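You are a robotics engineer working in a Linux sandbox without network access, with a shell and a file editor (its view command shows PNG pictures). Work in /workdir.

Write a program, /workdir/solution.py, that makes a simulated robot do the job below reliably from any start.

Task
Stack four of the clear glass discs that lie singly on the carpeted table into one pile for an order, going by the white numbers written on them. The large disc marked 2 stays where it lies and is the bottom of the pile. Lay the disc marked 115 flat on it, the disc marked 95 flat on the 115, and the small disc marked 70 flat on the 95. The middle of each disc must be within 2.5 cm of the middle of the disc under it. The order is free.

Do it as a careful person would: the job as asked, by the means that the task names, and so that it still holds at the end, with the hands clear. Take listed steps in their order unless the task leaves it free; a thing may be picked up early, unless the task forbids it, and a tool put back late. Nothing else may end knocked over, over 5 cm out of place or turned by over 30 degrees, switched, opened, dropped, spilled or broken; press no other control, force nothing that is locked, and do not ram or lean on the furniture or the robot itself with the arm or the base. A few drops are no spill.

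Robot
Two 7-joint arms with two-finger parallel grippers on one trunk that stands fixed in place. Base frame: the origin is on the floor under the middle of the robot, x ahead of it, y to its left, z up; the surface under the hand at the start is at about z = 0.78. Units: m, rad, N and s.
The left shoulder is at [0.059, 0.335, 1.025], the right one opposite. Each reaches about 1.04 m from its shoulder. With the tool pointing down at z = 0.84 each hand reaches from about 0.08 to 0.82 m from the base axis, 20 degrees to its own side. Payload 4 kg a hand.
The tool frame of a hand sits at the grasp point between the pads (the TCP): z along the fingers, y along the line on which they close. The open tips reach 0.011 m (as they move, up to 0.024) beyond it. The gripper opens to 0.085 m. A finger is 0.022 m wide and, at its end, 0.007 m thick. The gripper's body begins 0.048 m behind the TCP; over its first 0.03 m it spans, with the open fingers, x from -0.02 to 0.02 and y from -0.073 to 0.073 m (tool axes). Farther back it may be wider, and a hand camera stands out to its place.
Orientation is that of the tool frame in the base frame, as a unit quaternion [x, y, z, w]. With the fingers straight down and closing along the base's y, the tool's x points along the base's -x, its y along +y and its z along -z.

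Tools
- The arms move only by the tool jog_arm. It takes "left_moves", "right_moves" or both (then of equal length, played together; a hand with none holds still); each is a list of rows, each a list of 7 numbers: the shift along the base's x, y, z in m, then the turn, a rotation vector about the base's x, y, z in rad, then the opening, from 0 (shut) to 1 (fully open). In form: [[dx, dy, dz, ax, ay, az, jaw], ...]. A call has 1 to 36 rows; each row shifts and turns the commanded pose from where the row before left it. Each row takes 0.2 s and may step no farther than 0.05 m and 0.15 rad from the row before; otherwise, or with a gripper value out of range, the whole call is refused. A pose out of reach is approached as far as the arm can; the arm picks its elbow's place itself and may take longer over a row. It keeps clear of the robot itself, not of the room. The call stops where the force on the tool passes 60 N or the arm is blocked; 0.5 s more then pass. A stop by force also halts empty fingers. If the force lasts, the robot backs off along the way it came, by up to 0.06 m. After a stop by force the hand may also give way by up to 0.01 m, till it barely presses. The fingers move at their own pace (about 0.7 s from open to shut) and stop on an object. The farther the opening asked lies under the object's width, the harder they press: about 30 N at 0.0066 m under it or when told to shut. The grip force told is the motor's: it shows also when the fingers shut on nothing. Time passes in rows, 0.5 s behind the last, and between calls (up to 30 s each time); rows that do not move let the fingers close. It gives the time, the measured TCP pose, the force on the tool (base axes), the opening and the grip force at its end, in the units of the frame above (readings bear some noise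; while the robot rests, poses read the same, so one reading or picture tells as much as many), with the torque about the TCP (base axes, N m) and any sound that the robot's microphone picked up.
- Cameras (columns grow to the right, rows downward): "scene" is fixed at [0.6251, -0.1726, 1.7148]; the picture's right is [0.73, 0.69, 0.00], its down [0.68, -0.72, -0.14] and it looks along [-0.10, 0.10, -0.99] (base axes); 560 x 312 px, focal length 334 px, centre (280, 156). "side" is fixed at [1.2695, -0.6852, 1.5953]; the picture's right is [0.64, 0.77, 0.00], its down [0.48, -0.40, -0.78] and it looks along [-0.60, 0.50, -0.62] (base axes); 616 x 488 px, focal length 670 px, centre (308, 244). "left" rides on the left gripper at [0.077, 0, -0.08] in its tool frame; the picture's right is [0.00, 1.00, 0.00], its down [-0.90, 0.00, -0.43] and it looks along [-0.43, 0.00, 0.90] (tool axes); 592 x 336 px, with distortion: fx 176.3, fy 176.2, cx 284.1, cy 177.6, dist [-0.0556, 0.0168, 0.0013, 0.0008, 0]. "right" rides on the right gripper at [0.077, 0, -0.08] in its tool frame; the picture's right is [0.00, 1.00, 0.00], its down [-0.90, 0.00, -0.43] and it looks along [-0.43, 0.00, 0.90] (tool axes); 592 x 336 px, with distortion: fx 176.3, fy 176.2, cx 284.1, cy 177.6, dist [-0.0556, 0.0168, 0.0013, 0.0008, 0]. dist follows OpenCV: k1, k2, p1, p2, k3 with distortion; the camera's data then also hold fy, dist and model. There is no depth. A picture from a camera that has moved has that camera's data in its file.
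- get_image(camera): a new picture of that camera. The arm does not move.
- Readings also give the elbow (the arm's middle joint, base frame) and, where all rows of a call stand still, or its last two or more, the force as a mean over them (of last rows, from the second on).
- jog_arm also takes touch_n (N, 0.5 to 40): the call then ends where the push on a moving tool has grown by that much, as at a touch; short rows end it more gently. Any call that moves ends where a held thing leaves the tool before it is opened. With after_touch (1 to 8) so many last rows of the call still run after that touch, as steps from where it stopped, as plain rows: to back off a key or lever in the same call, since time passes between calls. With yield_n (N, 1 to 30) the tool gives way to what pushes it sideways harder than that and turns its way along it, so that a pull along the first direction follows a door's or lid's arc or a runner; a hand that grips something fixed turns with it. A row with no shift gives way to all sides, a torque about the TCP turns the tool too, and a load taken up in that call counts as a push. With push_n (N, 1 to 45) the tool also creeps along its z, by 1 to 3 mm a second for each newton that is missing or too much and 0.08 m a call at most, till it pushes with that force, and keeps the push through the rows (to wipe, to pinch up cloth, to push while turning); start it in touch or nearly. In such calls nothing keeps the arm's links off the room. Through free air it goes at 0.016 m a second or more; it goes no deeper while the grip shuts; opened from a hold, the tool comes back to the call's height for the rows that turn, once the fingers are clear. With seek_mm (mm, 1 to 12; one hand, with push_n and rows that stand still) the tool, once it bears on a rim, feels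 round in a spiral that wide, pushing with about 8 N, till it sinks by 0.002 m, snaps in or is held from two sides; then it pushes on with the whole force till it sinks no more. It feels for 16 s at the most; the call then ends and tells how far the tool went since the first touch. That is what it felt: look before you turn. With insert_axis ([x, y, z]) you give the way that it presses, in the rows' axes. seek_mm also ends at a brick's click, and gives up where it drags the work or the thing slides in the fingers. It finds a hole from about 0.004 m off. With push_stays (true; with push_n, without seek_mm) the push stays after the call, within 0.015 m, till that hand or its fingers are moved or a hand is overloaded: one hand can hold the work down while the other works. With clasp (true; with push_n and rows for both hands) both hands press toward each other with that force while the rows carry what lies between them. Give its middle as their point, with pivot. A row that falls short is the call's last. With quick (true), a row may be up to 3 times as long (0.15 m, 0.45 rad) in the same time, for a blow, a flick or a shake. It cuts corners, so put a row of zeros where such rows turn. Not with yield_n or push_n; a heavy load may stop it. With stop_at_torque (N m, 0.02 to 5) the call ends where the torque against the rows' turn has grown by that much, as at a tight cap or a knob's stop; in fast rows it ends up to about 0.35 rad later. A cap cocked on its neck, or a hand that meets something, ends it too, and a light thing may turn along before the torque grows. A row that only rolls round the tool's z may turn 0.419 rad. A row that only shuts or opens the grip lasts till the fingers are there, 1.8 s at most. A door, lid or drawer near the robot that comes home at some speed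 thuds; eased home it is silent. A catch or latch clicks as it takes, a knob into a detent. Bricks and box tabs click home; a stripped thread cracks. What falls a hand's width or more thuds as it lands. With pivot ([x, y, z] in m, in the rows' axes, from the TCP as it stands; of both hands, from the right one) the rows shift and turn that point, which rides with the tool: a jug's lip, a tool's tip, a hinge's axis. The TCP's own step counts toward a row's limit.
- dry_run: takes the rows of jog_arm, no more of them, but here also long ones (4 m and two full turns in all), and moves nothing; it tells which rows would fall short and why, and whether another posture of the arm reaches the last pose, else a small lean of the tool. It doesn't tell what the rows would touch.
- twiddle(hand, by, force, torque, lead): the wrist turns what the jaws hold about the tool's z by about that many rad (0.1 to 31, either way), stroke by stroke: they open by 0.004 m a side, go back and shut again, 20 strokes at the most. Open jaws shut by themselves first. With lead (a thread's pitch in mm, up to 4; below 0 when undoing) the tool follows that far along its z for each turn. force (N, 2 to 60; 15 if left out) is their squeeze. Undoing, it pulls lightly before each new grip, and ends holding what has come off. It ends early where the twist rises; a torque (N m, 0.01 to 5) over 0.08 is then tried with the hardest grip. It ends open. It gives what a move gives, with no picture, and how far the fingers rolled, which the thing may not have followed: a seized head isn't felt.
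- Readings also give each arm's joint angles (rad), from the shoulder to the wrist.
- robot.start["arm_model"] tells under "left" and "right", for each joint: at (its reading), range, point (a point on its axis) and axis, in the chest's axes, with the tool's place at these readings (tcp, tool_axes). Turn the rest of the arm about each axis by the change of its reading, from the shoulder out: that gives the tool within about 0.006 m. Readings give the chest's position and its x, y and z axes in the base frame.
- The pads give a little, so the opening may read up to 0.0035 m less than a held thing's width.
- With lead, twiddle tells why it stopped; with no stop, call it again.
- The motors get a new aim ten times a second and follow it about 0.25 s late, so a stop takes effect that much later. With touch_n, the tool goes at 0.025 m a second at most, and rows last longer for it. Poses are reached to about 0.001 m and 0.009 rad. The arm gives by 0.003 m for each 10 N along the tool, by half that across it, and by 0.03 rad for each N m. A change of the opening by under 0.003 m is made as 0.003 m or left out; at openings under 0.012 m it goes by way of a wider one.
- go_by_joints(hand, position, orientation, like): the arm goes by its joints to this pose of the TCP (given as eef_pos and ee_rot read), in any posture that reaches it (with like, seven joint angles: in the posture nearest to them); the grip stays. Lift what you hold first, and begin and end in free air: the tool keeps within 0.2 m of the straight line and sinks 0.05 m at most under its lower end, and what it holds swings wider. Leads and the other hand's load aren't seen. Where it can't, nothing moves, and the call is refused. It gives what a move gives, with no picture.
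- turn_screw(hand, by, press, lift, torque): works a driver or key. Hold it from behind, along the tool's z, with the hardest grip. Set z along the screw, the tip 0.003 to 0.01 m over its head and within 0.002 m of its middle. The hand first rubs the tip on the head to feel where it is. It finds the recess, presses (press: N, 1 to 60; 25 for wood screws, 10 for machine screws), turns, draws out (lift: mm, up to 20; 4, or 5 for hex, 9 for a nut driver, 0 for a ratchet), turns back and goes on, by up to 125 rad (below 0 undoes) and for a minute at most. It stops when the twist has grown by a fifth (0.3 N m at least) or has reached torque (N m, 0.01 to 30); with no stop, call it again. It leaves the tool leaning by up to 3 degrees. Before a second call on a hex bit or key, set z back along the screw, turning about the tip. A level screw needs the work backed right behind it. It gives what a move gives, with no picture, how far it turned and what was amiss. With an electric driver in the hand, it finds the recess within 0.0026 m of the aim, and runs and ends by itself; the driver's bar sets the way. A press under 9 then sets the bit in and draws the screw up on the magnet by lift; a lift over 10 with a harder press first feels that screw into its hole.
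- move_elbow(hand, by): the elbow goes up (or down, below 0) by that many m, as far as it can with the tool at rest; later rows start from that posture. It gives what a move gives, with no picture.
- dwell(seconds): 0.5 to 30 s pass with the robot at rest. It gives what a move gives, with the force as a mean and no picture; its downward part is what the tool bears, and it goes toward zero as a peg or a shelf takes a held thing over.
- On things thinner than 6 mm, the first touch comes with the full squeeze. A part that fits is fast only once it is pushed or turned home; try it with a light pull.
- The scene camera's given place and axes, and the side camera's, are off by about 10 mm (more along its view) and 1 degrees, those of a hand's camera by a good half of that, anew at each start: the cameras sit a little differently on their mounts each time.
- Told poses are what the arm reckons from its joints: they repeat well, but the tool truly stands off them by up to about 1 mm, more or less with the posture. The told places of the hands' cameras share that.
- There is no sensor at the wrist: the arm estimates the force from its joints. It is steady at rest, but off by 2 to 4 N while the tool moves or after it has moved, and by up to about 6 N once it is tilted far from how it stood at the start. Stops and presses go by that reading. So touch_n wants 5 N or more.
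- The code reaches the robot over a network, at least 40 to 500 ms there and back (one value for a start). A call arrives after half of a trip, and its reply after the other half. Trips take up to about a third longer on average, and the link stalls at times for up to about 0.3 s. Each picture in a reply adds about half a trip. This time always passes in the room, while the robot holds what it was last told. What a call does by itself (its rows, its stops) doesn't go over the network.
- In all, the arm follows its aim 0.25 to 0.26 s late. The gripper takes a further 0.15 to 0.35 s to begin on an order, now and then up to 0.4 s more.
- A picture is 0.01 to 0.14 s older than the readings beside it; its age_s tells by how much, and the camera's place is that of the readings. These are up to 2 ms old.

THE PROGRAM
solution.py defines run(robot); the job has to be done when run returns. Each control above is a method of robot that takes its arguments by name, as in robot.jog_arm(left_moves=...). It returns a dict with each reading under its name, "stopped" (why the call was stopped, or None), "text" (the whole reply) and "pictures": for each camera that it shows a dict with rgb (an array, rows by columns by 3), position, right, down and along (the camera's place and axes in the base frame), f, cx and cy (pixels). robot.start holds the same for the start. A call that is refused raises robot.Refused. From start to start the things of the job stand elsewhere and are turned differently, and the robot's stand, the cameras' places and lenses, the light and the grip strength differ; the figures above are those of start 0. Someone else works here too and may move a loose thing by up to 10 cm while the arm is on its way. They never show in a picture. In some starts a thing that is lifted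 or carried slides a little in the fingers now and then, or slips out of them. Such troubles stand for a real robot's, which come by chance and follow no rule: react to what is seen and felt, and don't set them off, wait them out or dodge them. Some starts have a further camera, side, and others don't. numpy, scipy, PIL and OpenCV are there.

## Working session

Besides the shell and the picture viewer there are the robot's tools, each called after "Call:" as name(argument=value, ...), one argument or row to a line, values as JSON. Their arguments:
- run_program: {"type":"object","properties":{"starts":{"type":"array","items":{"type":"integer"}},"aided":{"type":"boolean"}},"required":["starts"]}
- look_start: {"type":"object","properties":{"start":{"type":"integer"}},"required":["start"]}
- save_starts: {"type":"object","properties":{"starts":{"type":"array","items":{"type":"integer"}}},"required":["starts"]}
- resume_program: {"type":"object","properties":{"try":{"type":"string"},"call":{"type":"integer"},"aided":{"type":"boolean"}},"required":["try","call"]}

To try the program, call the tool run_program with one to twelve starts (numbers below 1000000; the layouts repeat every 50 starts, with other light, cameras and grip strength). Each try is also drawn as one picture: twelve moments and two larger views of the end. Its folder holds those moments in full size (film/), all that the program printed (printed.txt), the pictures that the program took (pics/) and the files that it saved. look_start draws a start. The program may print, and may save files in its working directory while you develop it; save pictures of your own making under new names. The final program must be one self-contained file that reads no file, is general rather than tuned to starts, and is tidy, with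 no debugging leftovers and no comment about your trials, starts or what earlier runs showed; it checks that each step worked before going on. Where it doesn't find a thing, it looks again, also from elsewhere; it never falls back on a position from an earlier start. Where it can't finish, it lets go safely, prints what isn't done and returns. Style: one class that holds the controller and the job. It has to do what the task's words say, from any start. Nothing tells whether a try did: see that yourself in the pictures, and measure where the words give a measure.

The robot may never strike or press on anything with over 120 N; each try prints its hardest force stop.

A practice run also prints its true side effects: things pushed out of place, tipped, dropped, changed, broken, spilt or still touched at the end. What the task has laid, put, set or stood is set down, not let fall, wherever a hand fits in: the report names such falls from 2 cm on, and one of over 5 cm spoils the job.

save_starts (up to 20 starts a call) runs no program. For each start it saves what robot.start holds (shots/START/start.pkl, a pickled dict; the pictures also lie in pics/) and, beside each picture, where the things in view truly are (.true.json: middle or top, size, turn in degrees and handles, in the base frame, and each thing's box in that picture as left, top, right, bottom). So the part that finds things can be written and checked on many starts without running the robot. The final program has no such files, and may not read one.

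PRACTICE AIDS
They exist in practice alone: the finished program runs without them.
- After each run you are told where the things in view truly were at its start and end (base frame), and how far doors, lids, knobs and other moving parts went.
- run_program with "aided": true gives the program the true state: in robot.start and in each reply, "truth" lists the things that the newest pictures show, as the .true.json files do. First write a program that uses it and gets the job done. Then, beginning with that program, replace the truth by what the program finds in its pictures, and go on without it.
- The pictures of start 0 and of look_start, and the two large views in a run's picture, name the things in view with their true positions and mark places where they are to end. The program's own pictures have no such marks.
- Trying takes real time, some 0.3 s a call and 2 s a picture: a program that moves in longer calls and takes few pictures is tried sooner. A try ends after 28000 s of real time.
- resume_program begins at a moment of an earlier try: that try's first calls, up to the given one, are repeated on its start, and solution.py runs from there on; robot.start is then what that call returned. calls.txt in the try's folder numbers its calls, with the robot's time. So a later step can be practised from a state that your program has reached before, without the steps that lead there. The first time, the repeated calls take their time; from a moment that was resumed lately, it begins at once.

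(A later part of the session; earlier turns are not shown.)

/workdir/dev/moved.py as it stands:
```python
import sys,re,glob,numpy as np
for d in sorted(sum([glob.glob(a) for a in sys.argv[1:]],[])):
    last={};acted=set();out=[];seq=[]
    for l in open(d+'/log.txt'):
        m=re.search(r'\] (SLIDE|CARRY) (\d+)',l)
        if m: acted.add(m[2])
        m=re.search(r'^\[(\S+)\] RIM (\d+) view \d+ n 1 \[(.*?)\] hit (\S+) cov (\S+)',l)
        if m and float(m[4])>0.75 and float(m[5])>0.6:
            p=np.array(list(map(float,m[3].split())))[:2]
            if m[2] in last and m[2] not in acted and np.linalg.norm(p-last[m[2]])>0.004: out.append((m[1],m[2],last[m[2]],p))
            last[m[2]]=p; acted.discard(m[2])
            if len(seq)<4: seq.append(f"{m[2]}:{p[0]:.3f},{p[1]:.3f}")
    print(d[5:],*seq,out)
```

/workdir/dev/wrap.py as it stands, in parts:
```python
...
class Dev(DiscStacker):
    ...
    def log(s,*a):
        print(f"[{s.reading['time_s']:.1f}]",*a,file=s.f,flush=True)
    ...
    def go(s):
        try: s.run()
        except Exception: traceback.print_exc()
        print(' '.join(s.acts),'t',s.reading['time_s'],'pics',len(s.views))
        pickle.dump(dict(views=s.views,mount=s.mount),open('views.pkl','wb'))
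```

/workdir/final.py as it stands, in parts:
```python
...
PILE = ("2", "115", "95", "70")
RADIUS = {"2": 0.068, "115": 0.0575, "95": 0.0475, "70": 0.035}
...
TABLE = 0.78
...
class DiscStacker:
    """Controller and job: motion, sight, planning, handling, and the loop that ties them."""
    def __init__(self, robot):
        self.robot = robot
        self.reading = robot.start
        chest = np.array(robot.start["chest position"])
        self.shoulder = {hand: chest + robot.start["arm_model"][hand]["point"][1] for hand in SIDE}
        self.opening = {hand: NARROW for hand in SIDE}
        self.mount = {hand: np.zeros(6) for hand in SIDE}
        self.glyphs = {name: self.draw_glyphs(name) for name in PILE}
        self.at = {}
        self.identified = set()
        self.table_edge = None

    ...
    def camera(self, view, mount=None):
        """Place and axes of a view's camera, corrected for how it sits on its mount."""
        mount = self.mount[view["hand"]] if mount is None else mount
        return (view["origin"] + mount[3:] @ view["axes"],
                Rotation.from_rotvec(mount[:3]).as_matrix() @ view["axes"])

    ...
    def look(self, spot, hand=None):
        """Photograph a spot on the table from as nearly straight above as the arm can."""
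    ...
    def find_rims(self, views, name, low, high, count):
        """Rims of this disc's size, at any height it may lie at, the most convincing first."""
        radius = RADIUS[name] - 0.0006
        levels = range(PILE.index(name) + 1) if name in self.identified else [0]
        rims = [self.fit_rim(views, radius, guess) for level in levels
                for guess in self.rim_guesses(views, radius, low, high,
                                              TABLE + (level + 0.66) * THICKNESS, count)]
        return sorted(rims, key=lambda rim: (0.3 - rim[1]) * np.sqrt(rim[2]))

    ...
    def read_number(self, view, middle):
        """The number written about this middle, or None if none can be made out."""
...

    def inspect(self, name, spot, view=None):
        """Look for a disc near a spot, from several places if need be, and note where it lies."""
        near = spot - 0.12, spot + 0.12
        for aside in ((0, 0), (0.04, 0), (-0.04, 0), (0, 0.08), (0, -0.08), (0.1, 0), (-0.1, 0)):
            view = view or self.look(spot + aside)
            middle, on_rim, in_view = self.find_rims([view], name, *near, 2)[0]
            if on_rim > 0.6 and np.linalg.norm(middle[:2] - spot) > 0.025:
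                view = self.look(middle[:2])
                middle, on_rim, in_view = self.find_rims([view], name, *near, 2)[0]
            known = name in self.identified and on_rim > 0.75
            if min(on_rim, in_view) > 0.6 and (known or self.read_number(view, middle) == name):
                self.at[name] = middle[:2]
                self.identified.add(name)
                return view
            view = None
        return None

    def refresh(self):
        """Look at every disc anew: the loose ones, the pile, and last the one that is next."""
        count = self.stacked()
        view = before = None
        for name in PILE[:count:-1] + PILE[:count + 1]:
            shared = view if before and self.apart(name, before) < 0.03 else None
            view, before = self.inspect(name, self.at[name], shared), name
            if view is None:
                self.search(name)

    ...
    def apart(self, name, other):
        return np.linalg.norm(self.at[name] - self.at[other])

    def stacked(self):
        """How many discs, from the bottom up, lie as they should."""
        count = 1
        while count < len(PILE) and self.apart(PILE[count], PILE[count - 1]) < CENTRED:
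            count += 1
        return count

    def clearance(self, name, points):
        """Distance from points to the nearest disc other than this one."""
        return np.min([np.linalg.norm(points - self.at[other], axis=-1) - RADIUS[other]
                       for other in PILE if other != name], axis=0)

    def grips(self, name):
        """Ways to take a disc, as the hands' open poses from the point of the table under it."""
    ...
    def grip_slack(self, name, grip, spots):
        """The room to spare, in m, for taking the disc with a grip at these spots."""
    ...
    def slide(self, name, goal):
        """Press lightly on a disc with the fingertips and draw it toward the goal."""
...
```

Call:
run_program(
  starts=[20,22,23,24,26,27,28],
  aided=true,
)

```text
start 20: the program ran to its end; ended at 378 s after 252 calls; force stops 0; side effects: none; picture: runs/016_start20/film.png
truly, at the start (base frame, m): raw glass disc middle [0.675, -0.205, 0.782], turned 48.0 degrees; raw glass disc middle [0.58, 0.027, 0.782], turned -176.0 degrees; seamed glass disc middle [0.527, 0.204, 0.782], turned -165.0 degrees; seamed glass disc middle [0.793, 0.0, 0.782], turned -63.0 degrees
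truly, at the end (base frame, m): raw glass disc middle [0.578, 0.028, 0.787], turned 51.0 degrees; raw glass disc middle [0.58, 0.027, 0.782], turned -177.0 degrees; seamed glass disc middle [0.578, 0.029, 0.792], turned -166.0 degrees; seamed glass disc middle [0.578, 0.028, 0.797], turned -68.0 degrees; curled sandpaper middle [0.871, -0.382, 0.801], its own corners [[0.908, -0.407, 0.83], [0.833, -0.36, 0.83], [0.842, -0.344, 0.81], [0.918, -0.39, 0.809]], 36% lying open; crumpled tissue middle [0.784, -0.55, 0.796], its own corners [[0.755, -0.525, 0.78], [0.761, -0.579, 0.792], [0.806, -0.57, 0.78], [0.81, -0.54, 0.79]], 26% lying open
Stacked; mm off the disc below: 115: 2, 95: 1, 70: 0
s115 c115 c95 s70 c70 t 378.1 pics 33

start 22: the program ran to its end; ended at 448 s after 276 calls; force stops 0; side effects: none; picture: runs/016_start22/film.png
truly, at the start (base frame, m): raw glass disc middle [0.676, -0.214, 0.782], turned 170.0 degrees; raw glass disc middle [0.628, 0.04, 0.782], turned -88.0 degrees; seamed glass disc middle [0.552, 0.219, 0.782], turned 121.0 degrees; seamed glass disc middle [0.87, 0.024, 0.782], turned 107.0 degrees; curled sandpaper middle [0.871, -0.382, 0.801], its own corners [[0.908, -0.407, 0.83], [0.833, -0.36, 0.83], [0.842, -0.344, 0.81], [0.918, -0.39, 0.809]], 36% lying open; crumpled tissue middle [0.784, -0.55, 0.796], its own corners [[0.755, -0.525, 0.78], [0.761, -0.579, 0.792], [0.806, -0.57, 0.78], [0.81, -0.54, 0.79]], 26% lying open
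truly, at the end (base frame, m): raw glass disc middle [0.627, 0.041, 0.787], turned 172.0 degrees; raw glass disc middle [0.628, 0.04, 0.782], turned -88.0 degrees; seamed glass disc middle [0.625, 0.042, 0.792], turned 121.0 degrees; seamed glass disc middle [0.624, 0.043, 0.797], turned 111.0 degrees; curled sandpaper middle [0.871, -0.382, 0.801], its own corners [[0.908, -0.407, 0.83], [0.833, -0.36, 0.83], [0.842, -0.344, 0.81], [0.918, -0.39, 0.809]], 36% lying open; crumpled tissue middle [0.784, -0.55, 0.796], its own corners [[0.755, -0.525, 0.78], [0.761, -0.579, 0.792], [0.806, -0.57, 0.78], [0.81, -0.54, 0.79]], 26% lying open
Stacked; mm off the disc below: 115: 2, 95: 2, 70: 1
s115 c115 c95 s70 s70 c70 t 447.8 pics 35

start 23: the program ran to its end; ended at 392 s after 257 calls; force stops 0; side effects: none; picture: runs/016_start23/film.png
truly, at the start (base frame, m): raw glass disc middle [0.621, -0.169, 0.782], turned 53.0 degrees; raw glass disc middle [0.58, 0.05, 0.782], turned -90.0 degrees; seamed glass disc middle [0.721, 0.18, 0.782], turned 78.0 degrees; seamed glass disc middle [0.839, 0.007, 0.782], turned 14.0 degrees; curled sandpaper middle [0.871, -0.382, 0.801], its own corners [[0.908, -0.407, 0.83], [0.833, -0.36, 0.83], [0.842, -0.344, 0.81], [0.918, -0.39, 0.809]], 36% lying open; crumpled tissue middle [0.784, -0.55, 0.796], its own corners [[0.755, -0.525, 0.78], [0.761, -0.579, 0.792], [0.806, -0.57, 0.78], [0.81, -0.54, 0.79]], 26% lying open
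truly, at the end (base frame, m): raw glass disc middle [0.58, 0.051, 0.787], turned 53.0 degrees; raw glass disc middle [0.58, 0.05, 0.782], turned -90.0 degrees; seamed glass disc middle [0.579, 0.05, 0.792], turned 79.0 degrees; seamed glass disc middle [0.579, 0.051, 0.797], turned 12.0 degrees; curled sandpaper middle [0.871, -0.382, 0.801], its own corners [[0.908, -0.407, 0.83], [0.833, -0.36, 0.83], [0.842, -0.344, 0.81], [0.918, -0.39, 0.809]], 36% lying open; crumpled tissue middle [0.784, -0.55, 0.796], its own corners [[0.755, -0.525, 0.78], [0.761, -0.579, 0.792], [0.806, -0.57, 0.78], [0.81, -0.54, 0.79]], 26% lying open
Stacked; mm off the disc below: 115: 1, 95: 1, 70: 1
c115 s95 c95 s70 c70 t 391.6 pics 32

start 24: the program ran to its end; ended at 337 s after 246 calls; force stops 0; side effects: none; picture: runs/016_start24/film.png
truly, at the start (base frame, m): raw glass disc middle [0.701, -0.283, 0.782], turned 145.0 degrees; raw glass disc middle [0.58, 0.0, 0.782], turned -90.0 degrees; seamed glass disc middle [0.547, 0.146, 0.782], turned 78.0 degrees; seamed glass disc middle [0.738, -0.077, 0.782], turned -35.0 degrees; curled sandpaper middle [0.871, -0.432, 0.801], its own corners [[0.908, -0.457, 0.83], [0.833, -0.41, 0.83], [0.842, -0.394, 0.81], [0.918, -0.44, 0.809]], 36% lying open
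truly, at the end (base frame, m): raw glass disc middle [0.579, 0.002, 0.787], turned 148.0 degrees; raw glass disc middle [0.58, 0.0, 0.782], turned -90.0 degrees; seamed glass disc middle [0.578, 0.001, 0.792], turned 78.0 degrees; seamed glass disc middle [0.577, 0.001, 0.797], turned -35.0 degrees; curled sandpaper middle [0.871, -0.432, 0.801], its own corners [[0.908, -0.457, 0.83], [0.833, -0.41, 0.83], [0.842, -0.394, 0.81], [0.918, -0.44, 0.809]], 36% lying open; crumpled tissue middle [0.784, -0.6, 0.796], its own corners [[0.755, -0.575, 0.78], [0.761, -0.629, 0.792], [0.806, -0.62, 0.78], [0.81, -0.59, 0.79]], 26% lying open
Stacked; mm off the disc below: 115: 2, 95: 1, 70: 1
s115 c115 c95 s70 c70 t 337.2 pics 33

start 26: the program ran to its end; ended at 409 s after 278 calls; force stops 0; side effects: none; picture: runs/016_start26/film.png
truly, at the start (base frame, m): raw glass disc middle [0.72, -0.283, 0.782], turned 3.0 degrees; raw glass disc middle [0.58, 0.0, 0.782], turned -90.0 degrees; seamed glass disc middle [0.58, 0.133, 0.782], turned 83.0 degrees; seamed glass disc middle [0.808, -0.023, 0.782], turned 58.0 degrees
truly, at the end (base frame, m): raw glass disc middle [0.579, 0.001, 0.787], turned 6.0 degrees; raw glass disc middle [0.58, 0.0, 0.782], turned -90.0 degrees; seamed glass disc middle [0.579, 0.0, 0.792], turned 83.0 degrees; seamed glass disc middle [0.579, 0.0, 0.797], turned 57.0 degrees; curled sandpaper middle [0.871, -0.432, 0.801], its own corners [[0.908, -0.457, 0.83], [0.833, -0.41, 0.83], [0.842, -0.394, 0.81], [0.917, -0.44, 0.809]], 36% lying open; crumpled tissue middle [0.784, -0.6, 0.796], its own corners [[0.755, -0.575, 0.78], [0.761, -0.629, 0.792], [0.806, -0.62, 0.78], [0.81, -0.59, 0.79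]], 26% lying open
Stacked; mm off the disc below: 115: 1, 95: 1, 70: 0
s115 c115 s95 c95 s70 c70 t 409.3 pics 36

start 27: the program ran to its end; ended at 398 s after 258 calls; force stops 0; side effects: none; picture: runs/016_start27/film.png
truly, at the start (base frame, m): raw glass disc middle [0.608, -0.333, 0.782], turned -11.0 degrees; raw glass disc middle [0.58, -0.05, 0.782], turned -90.0 degrees; seamed glass disc middle [0.63, 0.105, 0.782], turned 53.0 degrees; seamed glass disc middle [0.815, -0.087, 0.782], turned 89.0 degrees; curled sandpaper middle [0.871, -0.482, 0.801], its own corners [[0.908, -0.507, 0.83], [0.833, -0.46, 0.83], [0.842, -0.444, 0.81], [0.917, -0.49, 0.809]], 36% lying open
truly, at the end (base frame, m): raw glass disc middle [0.579, -0.049, 0.787], turned -9.0 degrees; raw glass disc middle [0.58, -0.05, 0.782], turned -90.0 degrees; seamed glass disc middle [0.579, -0.049, 0.792], turned 53.0 degrees; seamed glass disc middle [0.579, -0.05, 0.797], turned 87.0 degrees; curled sandpaper middle [0.871, -0.482, 0.801], its own corners [[0.908, -0.507, 0.83], [0.833, -0.46, 0.83], [0.842, -0.444, 0.81], [0.917, -0.49, 0.809]], 36% lying open; raw glass disc middle [0.92, 0.417, 0.787], turned -50.0 degrees
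Stacked; mm off the disc below: 115: 1, 95: 1, 70: 1
s115 c115 c95 s70 c70 t 397.9 pics 33

start 28: the program ran to its end; ended at 372 s after 306 calls; force stops 0; side effects: none; picture: runs/016_start28/film.png
truly, at the start (base frame, m): raw glass disc middle [0.612, -0.233, 0.782], turned 164.0 degrees; raw glass disc middle [0.58, 0.0, 0.782], turned -90.0 degrees; seamed glass disc middle [0.669, 0.158, 0.782], turned 115.0 degrees; seamed glass disc middle [0.872, -0.02, 0.782], turned -105.0 degrees
truly, at the end (base frame, m): raw glass disc middle [0.58, 0.0, 0.787], turned 161.0 degrees; raw glass disc middle [0.58, 0.0, 0.782], turned -90.0 degrees; seamed glass disc middle [0.577, 0.0, 0.792], turned 115.0 degrees; seamed glass disc middle [0.577, 0.0, 0.797], turned -108.0 degrees; curled sandpaper middle [0.871, -0.432, 0.801], its own corners [[0.908, -0.457, 0.83], [0.833, -0.41, 0.83], [0.842, -0.394, 0.81], [0.917, -0.44, 0.809]], 36% lying open
Stacked; mm off the disc below: 115: 1, 95: 3, 70: 1
s115 c115 s95 c95 s70 s70 c70 t 372.1 pics 38
```

```bash
cd /workdir && python3 dev/summ.py 'runs/016_*' | cut -c1-260; python3 dev/moved.py 'runs/016_*'; for s in 22 28; do grep -E "SLIDE|CARRY" runs/016_start$s/log.txt | cut -c1-90; done
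```

```text
016_start20 cal  True 1530 0.35 0.86 | multi 0.75 hit 0.97 cov 1.00 err 1.3 num 0.79/0.50 | sw 6 q3 0.16 q7 -2.34 F 15
     slide 4.2 3.6 | carry -0.6/-0.8 4.3/4.5 -0.7/-0.9 9.4/9.0 0.1 14.8 | span -1.3 -1.5 -1.6 -1.4 | tilt 1 0 0
016_start22 cal  True 1432 0.32 0.87 | multi 0.76 hit 0.97 cov 1.00 err 1.5 num 0.61/0.51 | sw 6 q3 0.15 q7 -2.33 F 15
     slide 4.0 2.8 3.8 | carry -1.0/-1.0 4.1/4.2 -0.9/-0.7 9.3/9.2 -0.4 14.9 | span -1.2 -1.1 -1.2 -1.3 | tilt 1 1 0
016_start23 cal  True 1424 0.50 0.85 | multi 0.72 hit 0.97 cov 1.00 err 1.8 num 0.76/0.47 | sw 6 q3 0.12 q7 -2.48 F 15
     slide 4.5 3.5 | carry -0.5/-0.6 4.7/4.2 -0.6/-0.5 9.7/9.7 -0.2 14.9 | span -1.1 -1.2 -1.5 -1.2 | tilt 1 1 0
016_start24 cal  True 1230 0.34 0.83 | multi 0.69 hit 0.97 cov 1.00 err 1.1 num 0.80/0.49 | sw 6 q3 0.15 q7 -2.60 F 16
     slide 4.4 4.1 | carry -0.6/-0.7 4.7/4.6 -0.6/-0.5 9.3/9.5 -0.1 15.0 | span -1.5 -1.5 -1.5 -1.9 | tilt 0 1 0
016_start26 cal  True 1562 0.36 0.85 | multi 0.71 hit 0.94 cov 1.00 err 1.4 num 0.76/0.49 | sw 6 q3 0.11 q7 -2.38 F 14
     slide 4.4 4.2 3.6 | carry -0.6/-0.8 4.6/4.5 -0.6/-0.5 10.0/9.9 -0.1 16.1 | span -0.7 -0.8 -1.1 -1.1 | tilt 0 1 0
016_start27 cal  True 1456 0.34 0.85 | multi 0.83 hit 0.96 cov 1.00 err 1.4 num 0.77/0.49 | sw 6 q3 0.10 q7 -2.47 F 16
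     slide 3.8 3.3 | carry -1.3/-1.2 3.7/4.1 -1.2/-1.1 8.8/9.0 -0.5 14.5 | span -0.8 -0.8 -0.5 -0.7 | tilt 1 1 0
016_start28 cal  True 1606 0.33 0.73 | multi 0.62 hit 0.96 cov 1.00 err 1.5 num 0.75/0.47 | sw 6 q3 0.10 q7 -2.39 F 18
     slide 3.7 4.1 2.4 3.5 | carry -0.9/-1.3 4.1/3.9 -0.8/-1.4 9.3/8.9 -0.7 14.4 | span -1.2 -1.4 -0.9 -0.9 | tilt 0 0 0
016_start20 70:0.792,0.000 95:0.526,0.204 115:0.675,-0.204 2:0.579,0.027 []
016_start22 70:0.870,0.025 95:0.552,0.220 115:0.676,-0.214 2:0.628,0.041 []
016_start23 70:0.840,0.007 95:0.722,0.181 115:0.621,-0.168 2:0.581,0.051 []
016_start24 70:0.738,-0.077 95:0.547,0.146 115:0.701,-0.283 2:0.580,0.000 []
016_start26 70:0.809,-0.022 95:0.581,0.133 115:0.721,-0.283 2:0.581,-0.000 []
016_start27 70:0.815,-0.086 95:0.630,0.105 115:0.608,-0.332 2:0.580,-0.049 []
016_start28 70:0.872,-0.019 95:0.670,0.158 115:0.611,-0.233 2:0.579,-0.000 []
[114.9] SLIDE 115 [ 0.6761 -0.2136] [ 0.6341 -0.1442]
[166.5] CARRY 115 [ 0.6382 -0.145 ] {'left': array([-0.013 ,  0.0738,  0.0253]), 'right': 
[245.0] CARRY 95 [0.5516 0.2194] {'left': array([-0.    ,  0.0649,  0.0253]), 'right': arr
[316.1] SLIDE 70 [0.87   0.0246] [0.7141 0.1356]
[361.8] SLIDE 70 [0.741  0.1194] [0.7141 0.1357]
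[391.2] CARRY 70 [0.7272 0.1309] {'left': array([0.    , 0.    , 0.0109])}
[89.6] SLIDE 115 [ 0.611  -0.2327] [ 0.6013 -0.1852]
[125.0] CARRY 115 [ 0.6024 -0.1872] {'left': array([-0.013 ,  0.0738,  0.0253]), 'right': 
[183.6] SLIDE 95 [0.6699 0.1576] [0.6063 0.1698]
[215.3] CARRY 95 [0.6081 0.17  ] {'left': array([0.0113, 0.0639, 0.0253]), 'right': array(
[269.1] SLIDE 70 [ 0.8719 -0.0194] [ 0.6913 -0.0702]
[302.9] SLIDE 70 [ 0.7226 -0.0659] [ 0.6913 -0.0703]
[327.5] CARRY 70 [ 0.696  -0.0709] {'right': array([-0.    , -0.    ,  0.0109])}
```

```bash
cd /workdir && grep NUM runs/016_start22/log.txt; cat > dev/inject.py <<'E'
from wrap import *
class Inj(Dev):
    """stale-belief test: the believed place of a disc is wrong when an action begins"""
    def __init__(s,robot):
        super().__init__(robot)
        s.rng=np.random.default_rng(int(abs(robot.start['left_eef_pos'][0])*1e4)+SEED); s.n=0; s.lastinj=False
    def act(s):
        c=s.stacked(); name=PILE[c]
        will_carry=max(s.grip_slack(name,g,s.at[name][None])[0] for g in s.grips(name))>0
        if s.n<5 and not s.lastinj and s.rng.random()<(0.8 if will_carry else 0.4):
            for _ in range(200):
                m=s.rng.choice([s.rng.uniform(0.004,0.03),s.rng.uniform(0.03,0.1)]); a=s.rng.uniform(0,6.283); e=m*np.array([np.cos(a),np.sin(a)])
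                who=PILE[:c] if will_carry and s.rng.random()<0.35 else (name,)
                old=dict(s.at)
                for w in who: s.at[w]=s.at[w]+e
                ok=all(s.apart(w,o)>RADIUS[w]+RADIUS[o] for w in who for o in PILE if o not in who) and all(s.at[w][0]-RADIUS[w]>s.table_edge-0.02 for w in who)
                if ok and (not will_carry or max(s.grip_slack(name,g,s.at[name][None])[0] for g in s.grips(name))>0): break
                s.at=old
            else: who=()
            if who:
                s.n+=1; s.lastinj=True; s.log('INJECT',who,e*1000); s.acts.append(f"[{who[-1]}:{e[0]*1000:.0f},{e[1]*1000:.0f}]")
        else: s.lastinj=False
        super().act()
SEED=0
E
cat > solution.py <<'E'
import sys; sys.path.insert(0,'/workdir/dev')
from inject import *
def run(robot): Inj(robot).go()
E
```

```text
[92.8] NUM 70 {'2': 0.35, '115': 0.28, '95': 0.28, '70': 0.61}
[100.0] NUM 95 {'2': 0.28, '115': 0.32, '95': 0.88, '70': 0.44}
[107.0] NUM 115 {'2': 0.39, '115': 0.81, '95': 0.23, '70': 0.38}
[114.9] NUM 2 {'2': 0.89, '115': 0.36, '95': 0.28, '70': 0.51}
```

Call:
run_program(
  starts=[51,53,55,56,57,59],
  aided=true,
)

```text
start 51: the program ran to its end; ended at 326 s after 257 calls; force stops 0; side effects: none; picture: runs/017_start51/film.png
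truly, at the start (base frame, m): raw glass disc middle [0.631, -0.284, 0.782], turned -32.0 degrees; raw glass disc middle [0.587, -0.034, 0.782], turned 60.0 degrees; seamed glass disc middle [0.574, 0.157, 0.782], turned -178.0 degrees; seamed glass disc middle [0.875, -0.085, 0.782], turned -96.0 degrees; curled sandpaper middle [0.871, -0.482, 0.801], its own corners [[0.908, -0.507, 0.83], [0.833, -0.46, 0.83], [0.842, -0.444, 0.81], [0.917, -0.49, 0.809]], 36% lying open; crumpled tissue middle [0.784, -0.65, 0.796], its own corners [[0.755, -0.625, 0.78], [0.761, -0.679, 0.792], [0.805, -0.67, 0.78], [0.81, -0.64, 0.79]], 26% lying open
truly, at the end (base frame, m): raw glass disc middle [0.576, -0.035, 0.787], turned -29.0 degrees; raw glass disc middle [0.587, -0.034, 0.782], turned 60.0 degrees; seamed glass disc middle [0.574, -0.035, 0.792], turned -178.0 degrees; seamed glass disc middle [0.571, -0.023, 0.797], turned -102.0 degrees; curled sandpaper middle [0.871, -0.482, 0.801], its own corners [[0.908, -0.507, 0.83], [0.833, -0.46, 0.83], [0.842, -0.444, 0.81], [0.917, -0.49, 0.809]], 36% lying open; raw glass disc middle [0.92, 0.414, 0.792], turned -10.0 degrees; raw glass disc middle [0.92, 0.417, 0.787], turned -50.0 degrees; raw glass disc middle [0.92, 0.42, 0.782], turned -90.0 degrees
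Stacked; mm off the disc below: 115: 11, 95: 1, 70: 12
s115 [115:11,3] c115 c95 s70 [95:-3,10] c70 t 325.5 pics 33

start 53: the program ran to its end; ended at 575 s after 391 calls; force stops 0; side effects: none; picture: runs/017_start53/film.png
truly, at the start (base frame, m): raw glass disc middle [0.672, -0.275, 0.782], turned -101.0 degrees; raw glass disc middle [0.606, -0.006, 0.782], turned -84.0 degrees; seamed glass disc middle [0.608, 0.136, 0.782], turned -173.0 degrees; seamed glass disc middle [0.864, -0.023, 0.782], turned 117.0 degrees
truly, at the end (base frame, m): raw glass disc middle [0.606, -0.006, 0.787], turned -99.0 degrees; raw glass disc middle [0.606, -0.006, 0.782], turned -83.0 degrees; seamed glass disc middle [0.605, -0.006, 0.792], turned -174.0 degrees; seamed glass disc middle [0.605, -0.006, 0.797], turned 107.0 degrees; curled sandpaper middle [0.871, -0.432, 0.801], its own corners [[0.908, -0.457, 0.83], [0.833, -0.41, 0.83], [0.842, -0.394, 0.81], [0.917, -0.44, 0.809]], 36% lying open; crumpled tissue middle [0.784, -0.6, 0.796], its own corners [[0.755, -0.575, 0.78], [0.761, -0.629, 0.792], [0.806, -0.62, 0.78], [0.81, -0.59, 0.79]], 26% lying open
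Stacked; mm off the disc below: 115: 0, 95: 2, 70: 0
s115 [2:18,-21] c115 s115 s95 [95:21,8] c95 c95 [70:5,1] s70 c70 [70:-8,22] c70 c70 t 574.5 pics 49

start 55: the program ran to its end; ended at 648 s after 550 calls; force stops 0; side effects: none; picture: runs/017_start55/film.png
truly, at the start (base frame, m): raw glass disc middle [0.635, -0.294, 0.782], turned -71.0 degrees; raw glass disc middle [0.531, -0.022, 0.782], turned -88.0 degrees; seamed glass disc middle [0.708, 0.079, 0.782], turned 100.0 degrees; seamed glass disc middle [0.83, -0.039, 0.782], turned -74.0 degrees
truly, at the end (base frame, m): raw glass disc middle [0.535, -0.038, 0.787], turned -69.0 degrees; raw glass disc middle [0.531, -0.022, 0.782], turned -88.0 degrees; seamed glass disc middle [0.535, -0.038, 0.792], turned 99.0 degrees; seamed glass disc middle [0.535, -0.038, 0.797], turned -75.0 degrees; curled sandpaper middle [0.871, -0.432, 0.801], its own corners [[0.908, -0.457, 0.83], [0.833, -0.41, 0.83], [0.842, -0.394, 0.81], [0.917, -0.44, 0.809]], 36% lying open
Not finished: disc 2 was not found. Not known to lie on the pile: none.
[115:-32,69] c115 s115 [2:6,-18] c115 s95 [115:-18,9] c95 s95 [70:-63,-22] s70 s70 [70:-43,67] c70 c70 t 647.7 pics 101

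start 56: the program ran to its end; ended at 439 s after 349 calls; force stops 0; side effects: none; picture: runs/017_start56/film.png
truly, at the start (base frame, m): raw glass disc middle [0.609, -0.336, 0.782], turned 69.0 degrees; raw glass disc middle [0.567, -0.033, 0.782], turned -157.0 degrees; seamed glass disc middle [0.591, 0.147, 0.782], turned -66.0 degrees; seamed glass disc middle [0.777, -0.134, 0.782], turned 137.0 degrees; curled sandpaper middle [0.871, -0.482, 0.801], its own corners [[0.908, -0.507, 0.83], [0.833, -0.46, 0.83], [0.842, -0.444, 0.81], [0.917, -0.49, 0.809]], 36% lying open; crumpled tissue middle [0.784, -0.65, 0.796], its own corners [[0.755, -0.625, 0.78], [0.761, -0.679, 0.792], [0.805, -0.67, 0.78], [0.81, -0.64, 0.79]], 26% lying open
truly, at the end (base frame, m): raw glass disc middle [0.567, -0.034, 0.787], turned 72.0 degrees; raw glass disc middle [0.567, -0.033, 0.782], turned -157.0 degrees; seamed glass disc middle [0.567, -0.034, 0.792], turned -66.0 degrees; seamed glass disc middle [0.566, -0.034, 0.797], turned 137.0 degrees; curled sandpaper middle [0.871, -0.482, 0.801], its own corners [[0.908, -0.507, 0.83], [0.833, -0.46, 0.83], [0.842, -0.444, 0.81], [0.917, -0.49, 0.809]], 36% lying open; raw glass disc middle [0.92, 0.414, 0.792], turned -10.0 degrees; raw glass disc middle [0.92, 0.417, 0.787], turned -50.0 degrees; raw glass disc middle [0.92, 0.42, 0.782], turned -90.0 degrees
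Stacked; mm off the disc below: 115: 1, 95: 0, 70: 1
s115 [2:-10,-17] c115 s115 [95:21,15] c95 c95 [70:62,17] s70 s70 [70:-13,4] c70 c70 t 438.6 pics 45

start 57: the program ran to its end; ended at 567 s after 452 calls; force stops 0; side effects: none; picture: runs/017_start57/film.png
truly, at the start (base frame, m): raw glass disc middle [0.707, -0.326, 0.782], turned -92.0 degrees; raw glass disc middle [0.592, -0.036, 0.782], turned 36.0 degrees; seamed glass disc middle [0.576, 0.122, 0.782], turned -4.0 degrees; seamed glass disc middle [0.825, -0.089, 0.782], turned 117.0 degrees; curled sandpaper middle [0.871, -0.482, 0.801], its own corners [[0.908, -0.507, 0.83], [0.833, -0.46, 0.83], [0.842, -0.444, 0.81], [0.918, -0.49, 0.809]], 36% lying open
truly, at the end (base frame, m): raw glass disc middle [0.591, -0.035, 0.787], turned -90.0 degrees; raw glass disc middle [0.592, -0.036, 0.782], turned 36.0 degrees; seamed glass disc middle [0.589, -0.035, 0.792], turned -5.0 degrees; seamed glass disc middle [0.59, -0.036, 0.797], turned 114.0 degrees; curled sandpaper middle [0.871, -0.482, 0.801], its own corners [[0.908, -0.507, 0.83], [0.833, -0.46, 0.83], [0.842, -0.444, 0.81], [0.918, -0.49, 0.809]], 36% lying open; raw glass disc middle [0.92, 0.414, 0.792], turned -10.0 degrees; raw glass disc middle [0.92, 0.417, 0.787], turned -50.0 degrees; raw glass disc middle [0.92, 0.42, 0.782], turned -90.0 degrees
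Stacked; mm off the disc below: 115: 1, 95: 2, 70: 1
[115:-35,24] s115 s115 [2:57,-47] c115 s115 [115:-0,-9] c115 c115 [95:-2,62] c95 c95 s70 [95:21,-5] c70 s70 t 566.8 pics 57

start 59: the program ran to its end; ended at 398 s after 318 calls; force stops 0; side effects: none; picture: runs/017_start59/film.png
truly, at the start (base frame, m): raw glass disc middle [0.564, -0.274, 0.782], turned 112.0 degrees; raw glass disc middle [0.53, 0.0, 0.782], turned -90.0 degrees; seamed glass disc middle [0.523, 0.146, 0.782], turned 70.0 degrees; seamed glass disc middle [0.792, -0.032, 0.782], turned 116.0 degrees
truly, at the end (base frame, m): raw glass disc middle [0.529, 0.0, 0.787], turned 113.0 degrees; raw glass disc middle [0.53, 0.0, 0.782], turned -90.0 degrees; seamed glass disc middle [0.526, -0.005, 0.792], turned 71.0 degrees; seamed glass disc middle [0.527, -0.001, 0.797], turned 117.0 degrees; curled sandpaper middle [0.821, -0.432, 0.801], its own corners [[0.858, -0.457, 0.83], [0.783, -0.41, 0.83], [0.792, -0.394, 0.81], [0.867, -0.44, 0.809]], 36% lying open; crumpled tissue middle [0.734, -0.6, 0.796], its own corners [[0.705, -0.575, 0.78], [0.711, -0.629, 0.792], [0.756, -0.62, 0.78], [0.76, -0.59, 0.79]], 26% lying open; raw glass disc middle [0.87, 0.464, 0.792], turned -10.0 degrees; raw glass disc middle [0.87, 0.467, 0.787], turned -50.0 degrees; raw glass disc middle [0.87, 0.47, 0.782], turned -90.0 degrees
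Stacked; mm off the disc below: 115: 1, 95: 6, 70: 4
[115:-21,-91] s115 s115 [115:-22,-34] c115 c115 [115:-2,-5] c95 s70 [70:-4,-5] c70 t 398.4 pics 44
```

```bash
cd /workdir && python3 dev/summ.py 'runs/017_*' | cut -c1-420; grep -E "RIM 2 |INJECT|NUM" runs/017_start55/log.txt | cut -c1-170 | head -44
```

```text
017_start51 cal  True 1573 0.41 0.86 | multi 0.71 hit 0.81 cov 1.00 err 1.4 num 0.71/0.48 | sw 6 q3 0.10 q7 -2.43 F 16
     slide 4.0 3.2 | carry -0.8/-0.8 4.4/4.4 -1.0/-0.8 9.6/9.1 -0.1 14.8 | span -0.5 -0.8 -1.4 -1.6 | tilt 1 0 0 [272.0]stopped in row 1 (right hand): the held thing left the tool; the commanded pose is now the measured one ['stopped in row 1 (right hand): the held thin
017_start53 cal  True 1426 0.37 0.83 | multi 0.76 hit 0.93 cov 1.00 err 1.0 num 0.78/0.48 | sw 6 q3 0.14 q7 -2.56 F 15
     slide 4.3 8.9 3.7 3.7 | carry -1.1/-0.6 4.1/4.4 -0.9/3.6 -1.3/-0.6 9.4/9.4 0.0 0.1 0.1 15.6 | span -0.6 -0.9 -1.0 -1.4 | tilt 1 4 !0 !0 0 [473.2]stopped in row 1 (right hand): the held thing left the tool; the commanded pose is now the measured one ['stopped in row 1 (right hand): the held thin
017_start55 cal  True 1479 0.46 0.88 | multi 0.56 hit 0.56 cov 0.60 err 1.8 num 0.23/0.52 | sw 6 q3 0.20 q7 -2.62 F 15
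     slide 3.4 4.6 13.3 !0.4 2.2 | carry -0.4/3.3 -0.4/-1.3 4.5/3.4 -0.4/-1.7 9.9/8.8 -1.2 -1.1 14.1 | span -1.6 -1.9 -1.5 -1.6 | tilt 1 0 !0 0
017_start56 cal  True 1517 0.45 0.79 | multi 0.70 hit 0.90 cov 1.00 err 1.4 num 0.80/0.50 | sw 6 q3 0.09 q7 -2.37 F 17
     slide 3.9 8.6 !-0.5 3.4 | carry -0.5/-1.3 4.6/3.8 -0.5/3.2 -0.6/-1.2 9.6/8.7 3.0 -0.7 14.3 | span 0.0 -0.1 -0.2 -0.4 | tilt 1 0 0
017_start57 cal  True 1558 0.42 0.85 | multi 0.73 hit 0.89 cov 0.75 err 2.0 num 0.76/0.48 | sw 6 q3 0.14 q7 -2.54 F 16
     slide 3.6 3.8 6.8 3.3 18.9 | carry -0.7/-1.2 4.7/3.4 3.6/-1.2 -0.6/-1.0 4.4/4.1 -0.7/3.8 -0.7/-1.0 9.4/9.2 -0.4 14.5 | span -1.9 -1.9 -1.9 -2.0 -1.3 -1.5 | tilt 0 0 0 0
017_start59 cal  True 1618 0.35 0.80 | multi 0.60 hit 0.57 cov 0.56 err 1.7 num 0.74/0.46 | sw 6 q3 0.10 q7 -2.39 F 15
     slide !-0.0 3.6 2.9 | carry 4.0/-1.4 -0.6/-1.5 4.3/3.9 -1.0/-1.4 9.2/8.7 -0.9 14.1 | span -0.5 -0.8 -0.2 -0.9 | tilt 1 1 0
[71.3] NUM 70 {'2': 0.52, '115': 0.4, '95': 0.39, '70': 0.87}
[78.3] NUM 95 {'2': 0.26, '115': 0.24, '95': 0.91, '70': 0.42}
[85.0] NUM 115 {'2': 0.34, '115': 0.79, '95': 0.25, '70': 0.36}
[85.0] RIM 2 view 16 n 14 [ 0.5306 -0.0224  0.7837] hit 0.68 cov 1.00 err [-0.4 -0.4  1.7] others [0.29, 0.27, 0.26] 2.3
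[91.6] RIM 2 view 17 n 1 [ 0.5303 -0.0217  0.7837] hit 0.93 cov 1.00 err [-0.7  0.3  1.7] others [0.41] 0.1
[91.6] NUM 2 {'2': 0.85, '115': 0.4, '95': 0.28, '70': 0.49}
[91.6] INJECT ('115',) [-32.1457  68.7902]
[123.1] RIM 2 view 20 n 1 [ 0.5303 -0.0217  0.7837] hit 0.93 cov 1.00 err [-0.7  0.3  1.7] others [0.33] 0.1
[165.2] RIM 2 view 25 n 1 [ 0.5303 -0.0215  0.7837] hit 0.94 cov 1.00 err [-0.7  0.5  1.7] others [0.36] 0.1
[168.7] INJECT ('2',) [  5.7043 -17.5739]
[223.1] RIM 2 view 29 n 1 [ 0.5304 -0.0224  0.7842] hit 0.78 cov 1.00 err [-0.6 -0.4  2.2] others [0.41] 0.1
[253.5] RIM 2 view 32 n 1 [ 0.5304 -0.0219  0.7841] hit 0.81 cov 1.00 err [-0.6  0.1  2.1] others [0.35] 0.1
[257.4] INJECT ('2', '115') [-18.1132   8.75  ]
[306.1] RIM 2 view 35 n 1 [ 0.5307 -0.0218  0.7839] hit 0.78 cov 1.00 err [-0.3  0.2  1.9] others [0.37] 0.1
[331.6] RIM 2 view 37 n 1 [ 0.5303 -0.0206  0.7821] hit 0.74 cov 1.00 err [-0.7  1.4  0.1] others [0.32] 0.1
[331.6] NUM 2 {'2': 0.43, '115': 0.32, '95': 0.31, '70': 0.31}
[335.2] INJECT ('70',) [-63.2435 -21.6094]
[352.8] RIM 2 view 39 n 1 [ 0.5306 -0.0205  0.7817] hit 0.74 cov 1.00 err [-0.4  1.5 -0.3] others [0.3] 0.1
[352.8] NUM 2 {'2': 0.43, '115': 0.33, '95': 0.3, '70': 0.32}
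[391.1] RIM 2 view 42 n 1 [ 0.5304 -0.0205  0.7815] hit 0.74 cov 1.00 err [-0.6  1.5 -0.5] others [0.44] 0.1
[391.1] NUM 2 {'2': 0.4, '115': 0.32, '95': 0.3, '70': 0.31}
[394.2] INJECT ('70',) [-42.6519  66.604 ]
[419.0] RIM 2 view 45 n 1 [ 0.5303 -0.0206  0.782 ] hit 0.76 cov 1.00 err [-0.7  1.4  0. ] others [0.36] 0.1
[471.9] RIM 2 view 49 n 1 [ 0.5304 -0.0205  0.7818] hit 0.75 cov 1.00 err [-0.6  1.5 -0.2] others [0.32] 0.1
[471.9] NUM None {'2': 0.31, '115': 0.2, '95': 0.18, '70': 0.24}
[474.3] RIM 2 view 50 n 1 [ 0.5305 -0.0205  0.7815] hit 0.71 cov 1.00 err [-0.5  1.5 -0.5] others [0.34] 0.1
[474.3] NUM None {'2': 0.23, '115': 0.22, '95': 0.2, '70': 0.17}
[476.7] RIM 2 view 51 n 1 [ 0.5306 -0.0211  0.7821] hit 0.72 cov 1.00 err [-0.4  0.9  0.1] others [0.33] 0.1
[476.7] NUM None {'2': 0.37, '115': 0.23, '95': 0.21, '70': 0.25}
[480.4] RIM 2 view 52 n 1 [ 0.531  -0.022   0.7827] hit 1.00 cov 0.60 err [-0.   0.   0.7] others [0.7] 0.1
[484.6] RIM 2 view 53 n 1 [ 0.5304 -0.0225  0.7849] hit 0.64 cov 0.61 err [-0.6 -0.5  2.9] others [0.41] 0.1
[484.6] NUM None {'2': 0.4, '115': 0.29, '95': 0.29, '70': 0.36}
[487.5] RIM 2 view 54 n 1 [ 0.5306 -0.0213  0.7828] hit 0.65 cov 1.00 err [-0.4  0.7  0.8] others [0.35] 0.1
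[487.5] NUM None {'2': 0.2, '115': 0.2, '95': 0.26, '70': 0.21}
[491.2] RIM 2 view 55 n 1 [ 0.5298 -0.0219  0.7831] hit 0.57 cov 1.00 err [-1.2  0.1  1.1] others [0.4] 0.1
[517.0] RIM 2 view 63 n 8 [ 0.5306 -0.0225  0.784 ] hit 0.67 cov 1.00 err [-0.4 -0.5  2. ] others [0.35, 0.33, 0.28] 1.5
[521.5] RIM 2 view 64 n 1 [ 0.5305 -0.0204  0.7818] hit 0.75 cov 1.00 err [-0.5  1.6 -0.2] others [0.29] 0.1
[521.5] NUM None {'2': 0.32, '115': 0.21, '95': 0.18, '70': 0.25}
[523.9] RIM 2 view 65 n 1 [ 0.53   -0.0205  0.7811] hit 0.65 cov 1.00 err [-1.   1.5 -0.9] others [0.38] 0.1
[523.9] NUM None {'2': 0.24, '115': 0.22, '95': 0.19, '70': 0.18}
[526.4] RIM 2 view 66 n 1 [ 0.5306 -0.0208  0.7821] hit 0.74 cov 1.00 err [-0.4  1.2  0.1] others [0.3] 0.1
[526.4] NUM None {'2': 0.36, '115': 0.25, '95': 0.2, '70': 0.24}
[530.2] RIM 2 view 67 n 1 [ 0.5312 -0.0221  0.7828] hit 1.00 cov 0.60 err [ 0.2 -0.1  0.8] others [0.74] 0.1
[533.5] RIM 2 view 68 n 1 [ 0.5307 -0.0223  0.7844] hit 0.64 cov 0.61 err [-0.3 -0.3  2.4] others [0.36] 0.1
```

```bash
cd /workdir && nproc && cat > dev/rimstat.py <<'E'
import sys,glob,pickle,numpy as np,cv2
sys.path.insert(0,'/workdir')
from multiprocessing import Pool
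import final
from final import *
def prep(v):
    gray=np.log(v['rgb'].astype(np.float32).mean(2)+12)
    detail=cv2.GaussianBlur(gray,(0,0),0.6)-cv2.GaussianBlur(gray,(0,0),1.8)
    grain=np.sqrt(cv2.GaussianBlur(np.minimum(detail**2,0.003),(0,0),14))
    v['gray']=gray; v['lines']=np.clip(detail/(grain+0.002),-1.5,3.0); return v
def one(d):
    cv2.setNumThreads(1)
    P=pickle.load(open(d+'/views.pkl','rb'))
    s=DiscStacker.__new__(DiscStacker); s.mount=P['mount']; s.identified=set(PILE); s.at={}
    out=[]
    for k,v in enumerate(P['views']):
        if k<14 or len(v['truth'])<4 or k>60: continue
        prep(v); o,a=s.camera(v)
        if o[2]<0.95: continue
        c=(o+a[2]*(TABLE-o[2])/a[2][2])[:2]; c=(c+o[:2])/2
        T={n:np.array(t['centre']) for n,t in v['truth'].items()}
        for n in PILE:
            got=False
            for m,h,cov in s.find_rims([v],n,c-0.12,c+0.12,2):
                e=np.linalg.norm(m[:2]-T[n][:2])
                ov=min(np.linalg.norm(m[:2]-T[x][:2])-RADIUS[x]-RADIUS[n] for x in PILE if x!=n)<0
                if e<0.005 and got: continue
                got|=e<0.005
                out.append((d[5:],k,n,e,h,cov,ov,np.linalg.norm(m[:2]-c)))
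    return out
if __name__=='__main__':
    ds=sorted(sum([glob.glob(a) for a in sys.argv[1:]],[]))
    with Pool(4) as p: R=sum(p.map(one,ds),[])
    pickle.dump(R,open('dev/rimstat.pkl','wb')); print(len(R))
E
time OMP_NUM_THREADS=1 OPENBLAS_NUM_THREADS=1 python3 dev/rimstat.py 'runs/017_*' 'runs/014_*' 'runs/016_*'
python3 - <<'E'
import pickle,numpy as np
R=pickle.load(open('/workdir/dev/rimstat.pkl','rb'))
for n in('2','115','95','70'):
  for ov in(False,True):
    for lo,hi in((0.6,0.9),(0.9,1.1)):
        f=np.array([r[4] for r in R if r[2]==n and r[6]==ov and r[3]>0.006 and lo<r[5]<=hi])
        t=np.array([r[4] for r in R if r[2]==n and r[6]==ov and r[3]<=0.005 and lo<r[5]<=hi and r[7]<0.07])
        q=lambda x,p:np.round(np.percentile(x,p),2) if len(x) else None
        print(n,'ov',ov,'cov',lo,'false',len(f),q(f,[50,99,100]),'true',len(t),q(t,[0,2,10]))
E
```

```text
2
7729
2 ov False cov 0.6 false 77 [0.36 0.49 0.51] true 0 None
2 ov False cov 0.9 false 55 [0.33 0.42 0.43] true 46 [0.93 0.93 0.97]
2 ov True cov 0.6 false 117 [0.37 0.68 0.7 ] true 7 [0.57 0.57 0.61]
2 ov True cov 0.9 false 215 [0.36 0.54 0.54] true 120 [0.71 0.74 0.85]
115 ov False cov 0.6 false 96 [0.36 0.49 0.49] true 0 None
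115 ov False cov 0.9 false 126 [0.35 0.44 0.47] true 45 [0.9  0.98 1.  ]
115 ov True cov 0.6 false 160 [0.42 0.7  0.8 ] true 2 [0.69 0.7  0.7 ]
115 ov True cov 0.9 false 681 [0.38 0.58 0.6 ] true 125 [0.69 0.76 0.9 ]
95 ov False cov 0.6 false 50 [0.38 0.69 0.71] true 1 [1. 1. 1.]
95 ov False cov 0.9 false 396 [0.36 0.47 0.5 ] true 82 [0.97 0.97 1.  ]
95 ov True cov 0.6 false 126 [0.39 0.68 0.73] true 2 [1. 1. 1.]
95 ov True cov 0.9 false 1195 [0.39 0.6  0.65] true 86 [0.89 0.9  0.97]
70 ov False cov 0.6 false 88 [0.4  0.76 0.78] true 1 [1. 1. 1.]
70 ov False cov 0.9 false 1109 [0.44 0.67 0.72] true 126 [0.92 0.94 0.96]
70 ov True cov 0.6 false 125 [0.4  0.66 0.71] true 2 [1. 1. 1.]
70 ov True cov 0.9 false 1134 [0.39 0.57 0.64] true 36 [0.58 0.6  0.9 ]
real	2m31.252s
user	4m29.920s
sys	0m21.188s
```

```bash
cd /workdir && python3 - <<'E'
s=open('final.py').read()
a=s.index('    def inspect(self, name, spot, view=None):'); b=s.index('    def refresh(self):')
s=s[:a]+'''    def is_disc(self, name, view, middle, on_rim, in_view):
        """Whether a rim is this disc's: by its number or, once that was read, by place or clarity."""
        if on_rim < 0.5 or in_view < 0.6:
            return False
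        if name in self.at:
            in_place = np.linalg.norm(middle[:2] - self.at[name]) < 0.006
            crossed = self.clearance(name, middle[:2]) < RADIUS[name]
            if in_place or (in_view > 0.9 and on_rim > (0.66 if crossed else 0.8)):
                return True
        return self.read_number(view, middle) == name

    def inspect(self, name, spot, view=None):
        """Look for a disc near a spot, from several places if need be, and note where it lies."""
        near = spot - 0.12, spot + 0.12
        for aside in ((0, 0), (0.04, 0), (-0.04, 0), (0, 0.08), (0, -0.08), (0.1, 0), (-0.1, 0)):
            view = view or self.look(spot + aside)
            middle, on_rim, in_view = self.find_rims([view], name, *near, 2)[0]
            if on_rim > 0.6 and np.linalg.norm(middle[:2] - spot) > 0.025:
                view = self.look(middle[:2])
                middle, on_rim, in_view = self.find_rims([view], name, *near, 2)[0]
            if self.is_disc(name, view, middle, on_rim, in_view):
                self.at[name] = middle[:2]
                return view
            view = None
        return None

'''+s[b:]
s=s.replace("        self.identified = set()\n","").replace("if name in self.identified else [0]","if name in self.at else [0]")
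assert 'identified' not in s
open('final.py','w').write(s)
E
sed -i 's/s.identified=set(PILE); s.at={}/s.at={n:0 for n in PILE}/' dev/rimstat.py
cat > dev/scen.py <<'E'
from wrap import *
import glob
SC={}
class Scen(Dev):
    """the robot itself first displaces discs, then forgets that it did"""
    def survey(s):
        super().survey()
        for d in glob.glob('/workdir/shots/*'):
            if np.allclose(pickle.load(open(d+'/start.pkl','rb'))['left_eef_pos'],s.robot.start['left_eef_pos'],atol=2e-4): k=int(d.split('/')[-1])
        old=dict(s.at)
        for name,dx,dy in SC[k]:
            s.slide(name,s.at[name]+(dx,dy)); s.inspect(name,s.at[name]); s.acts.append(f'[{name}>{s.at[name][0]:.3f},{s.at[name][1]:.3f}]')
        s.at=old
E
cat > solution.py <<'E'
import sys; sys.path.insert(0,'/workdir/dev')
from scen import *
SC.update({21:[('70',0.11,0)],29:[('2',0.07,-0.07)],4:[('2',0.105,0.0)],26:[('115',0.07,-0.08),('95',0.03,0.1)],9:[('95',-0.05,0.08),('115',-0.06,0.08),('70',-0.1,0.02)],8:[('2',0,-0.1),('115',0,-0.1)]})
def run(robot): Scen(robot).go()
E
```

```text
(no output)
```

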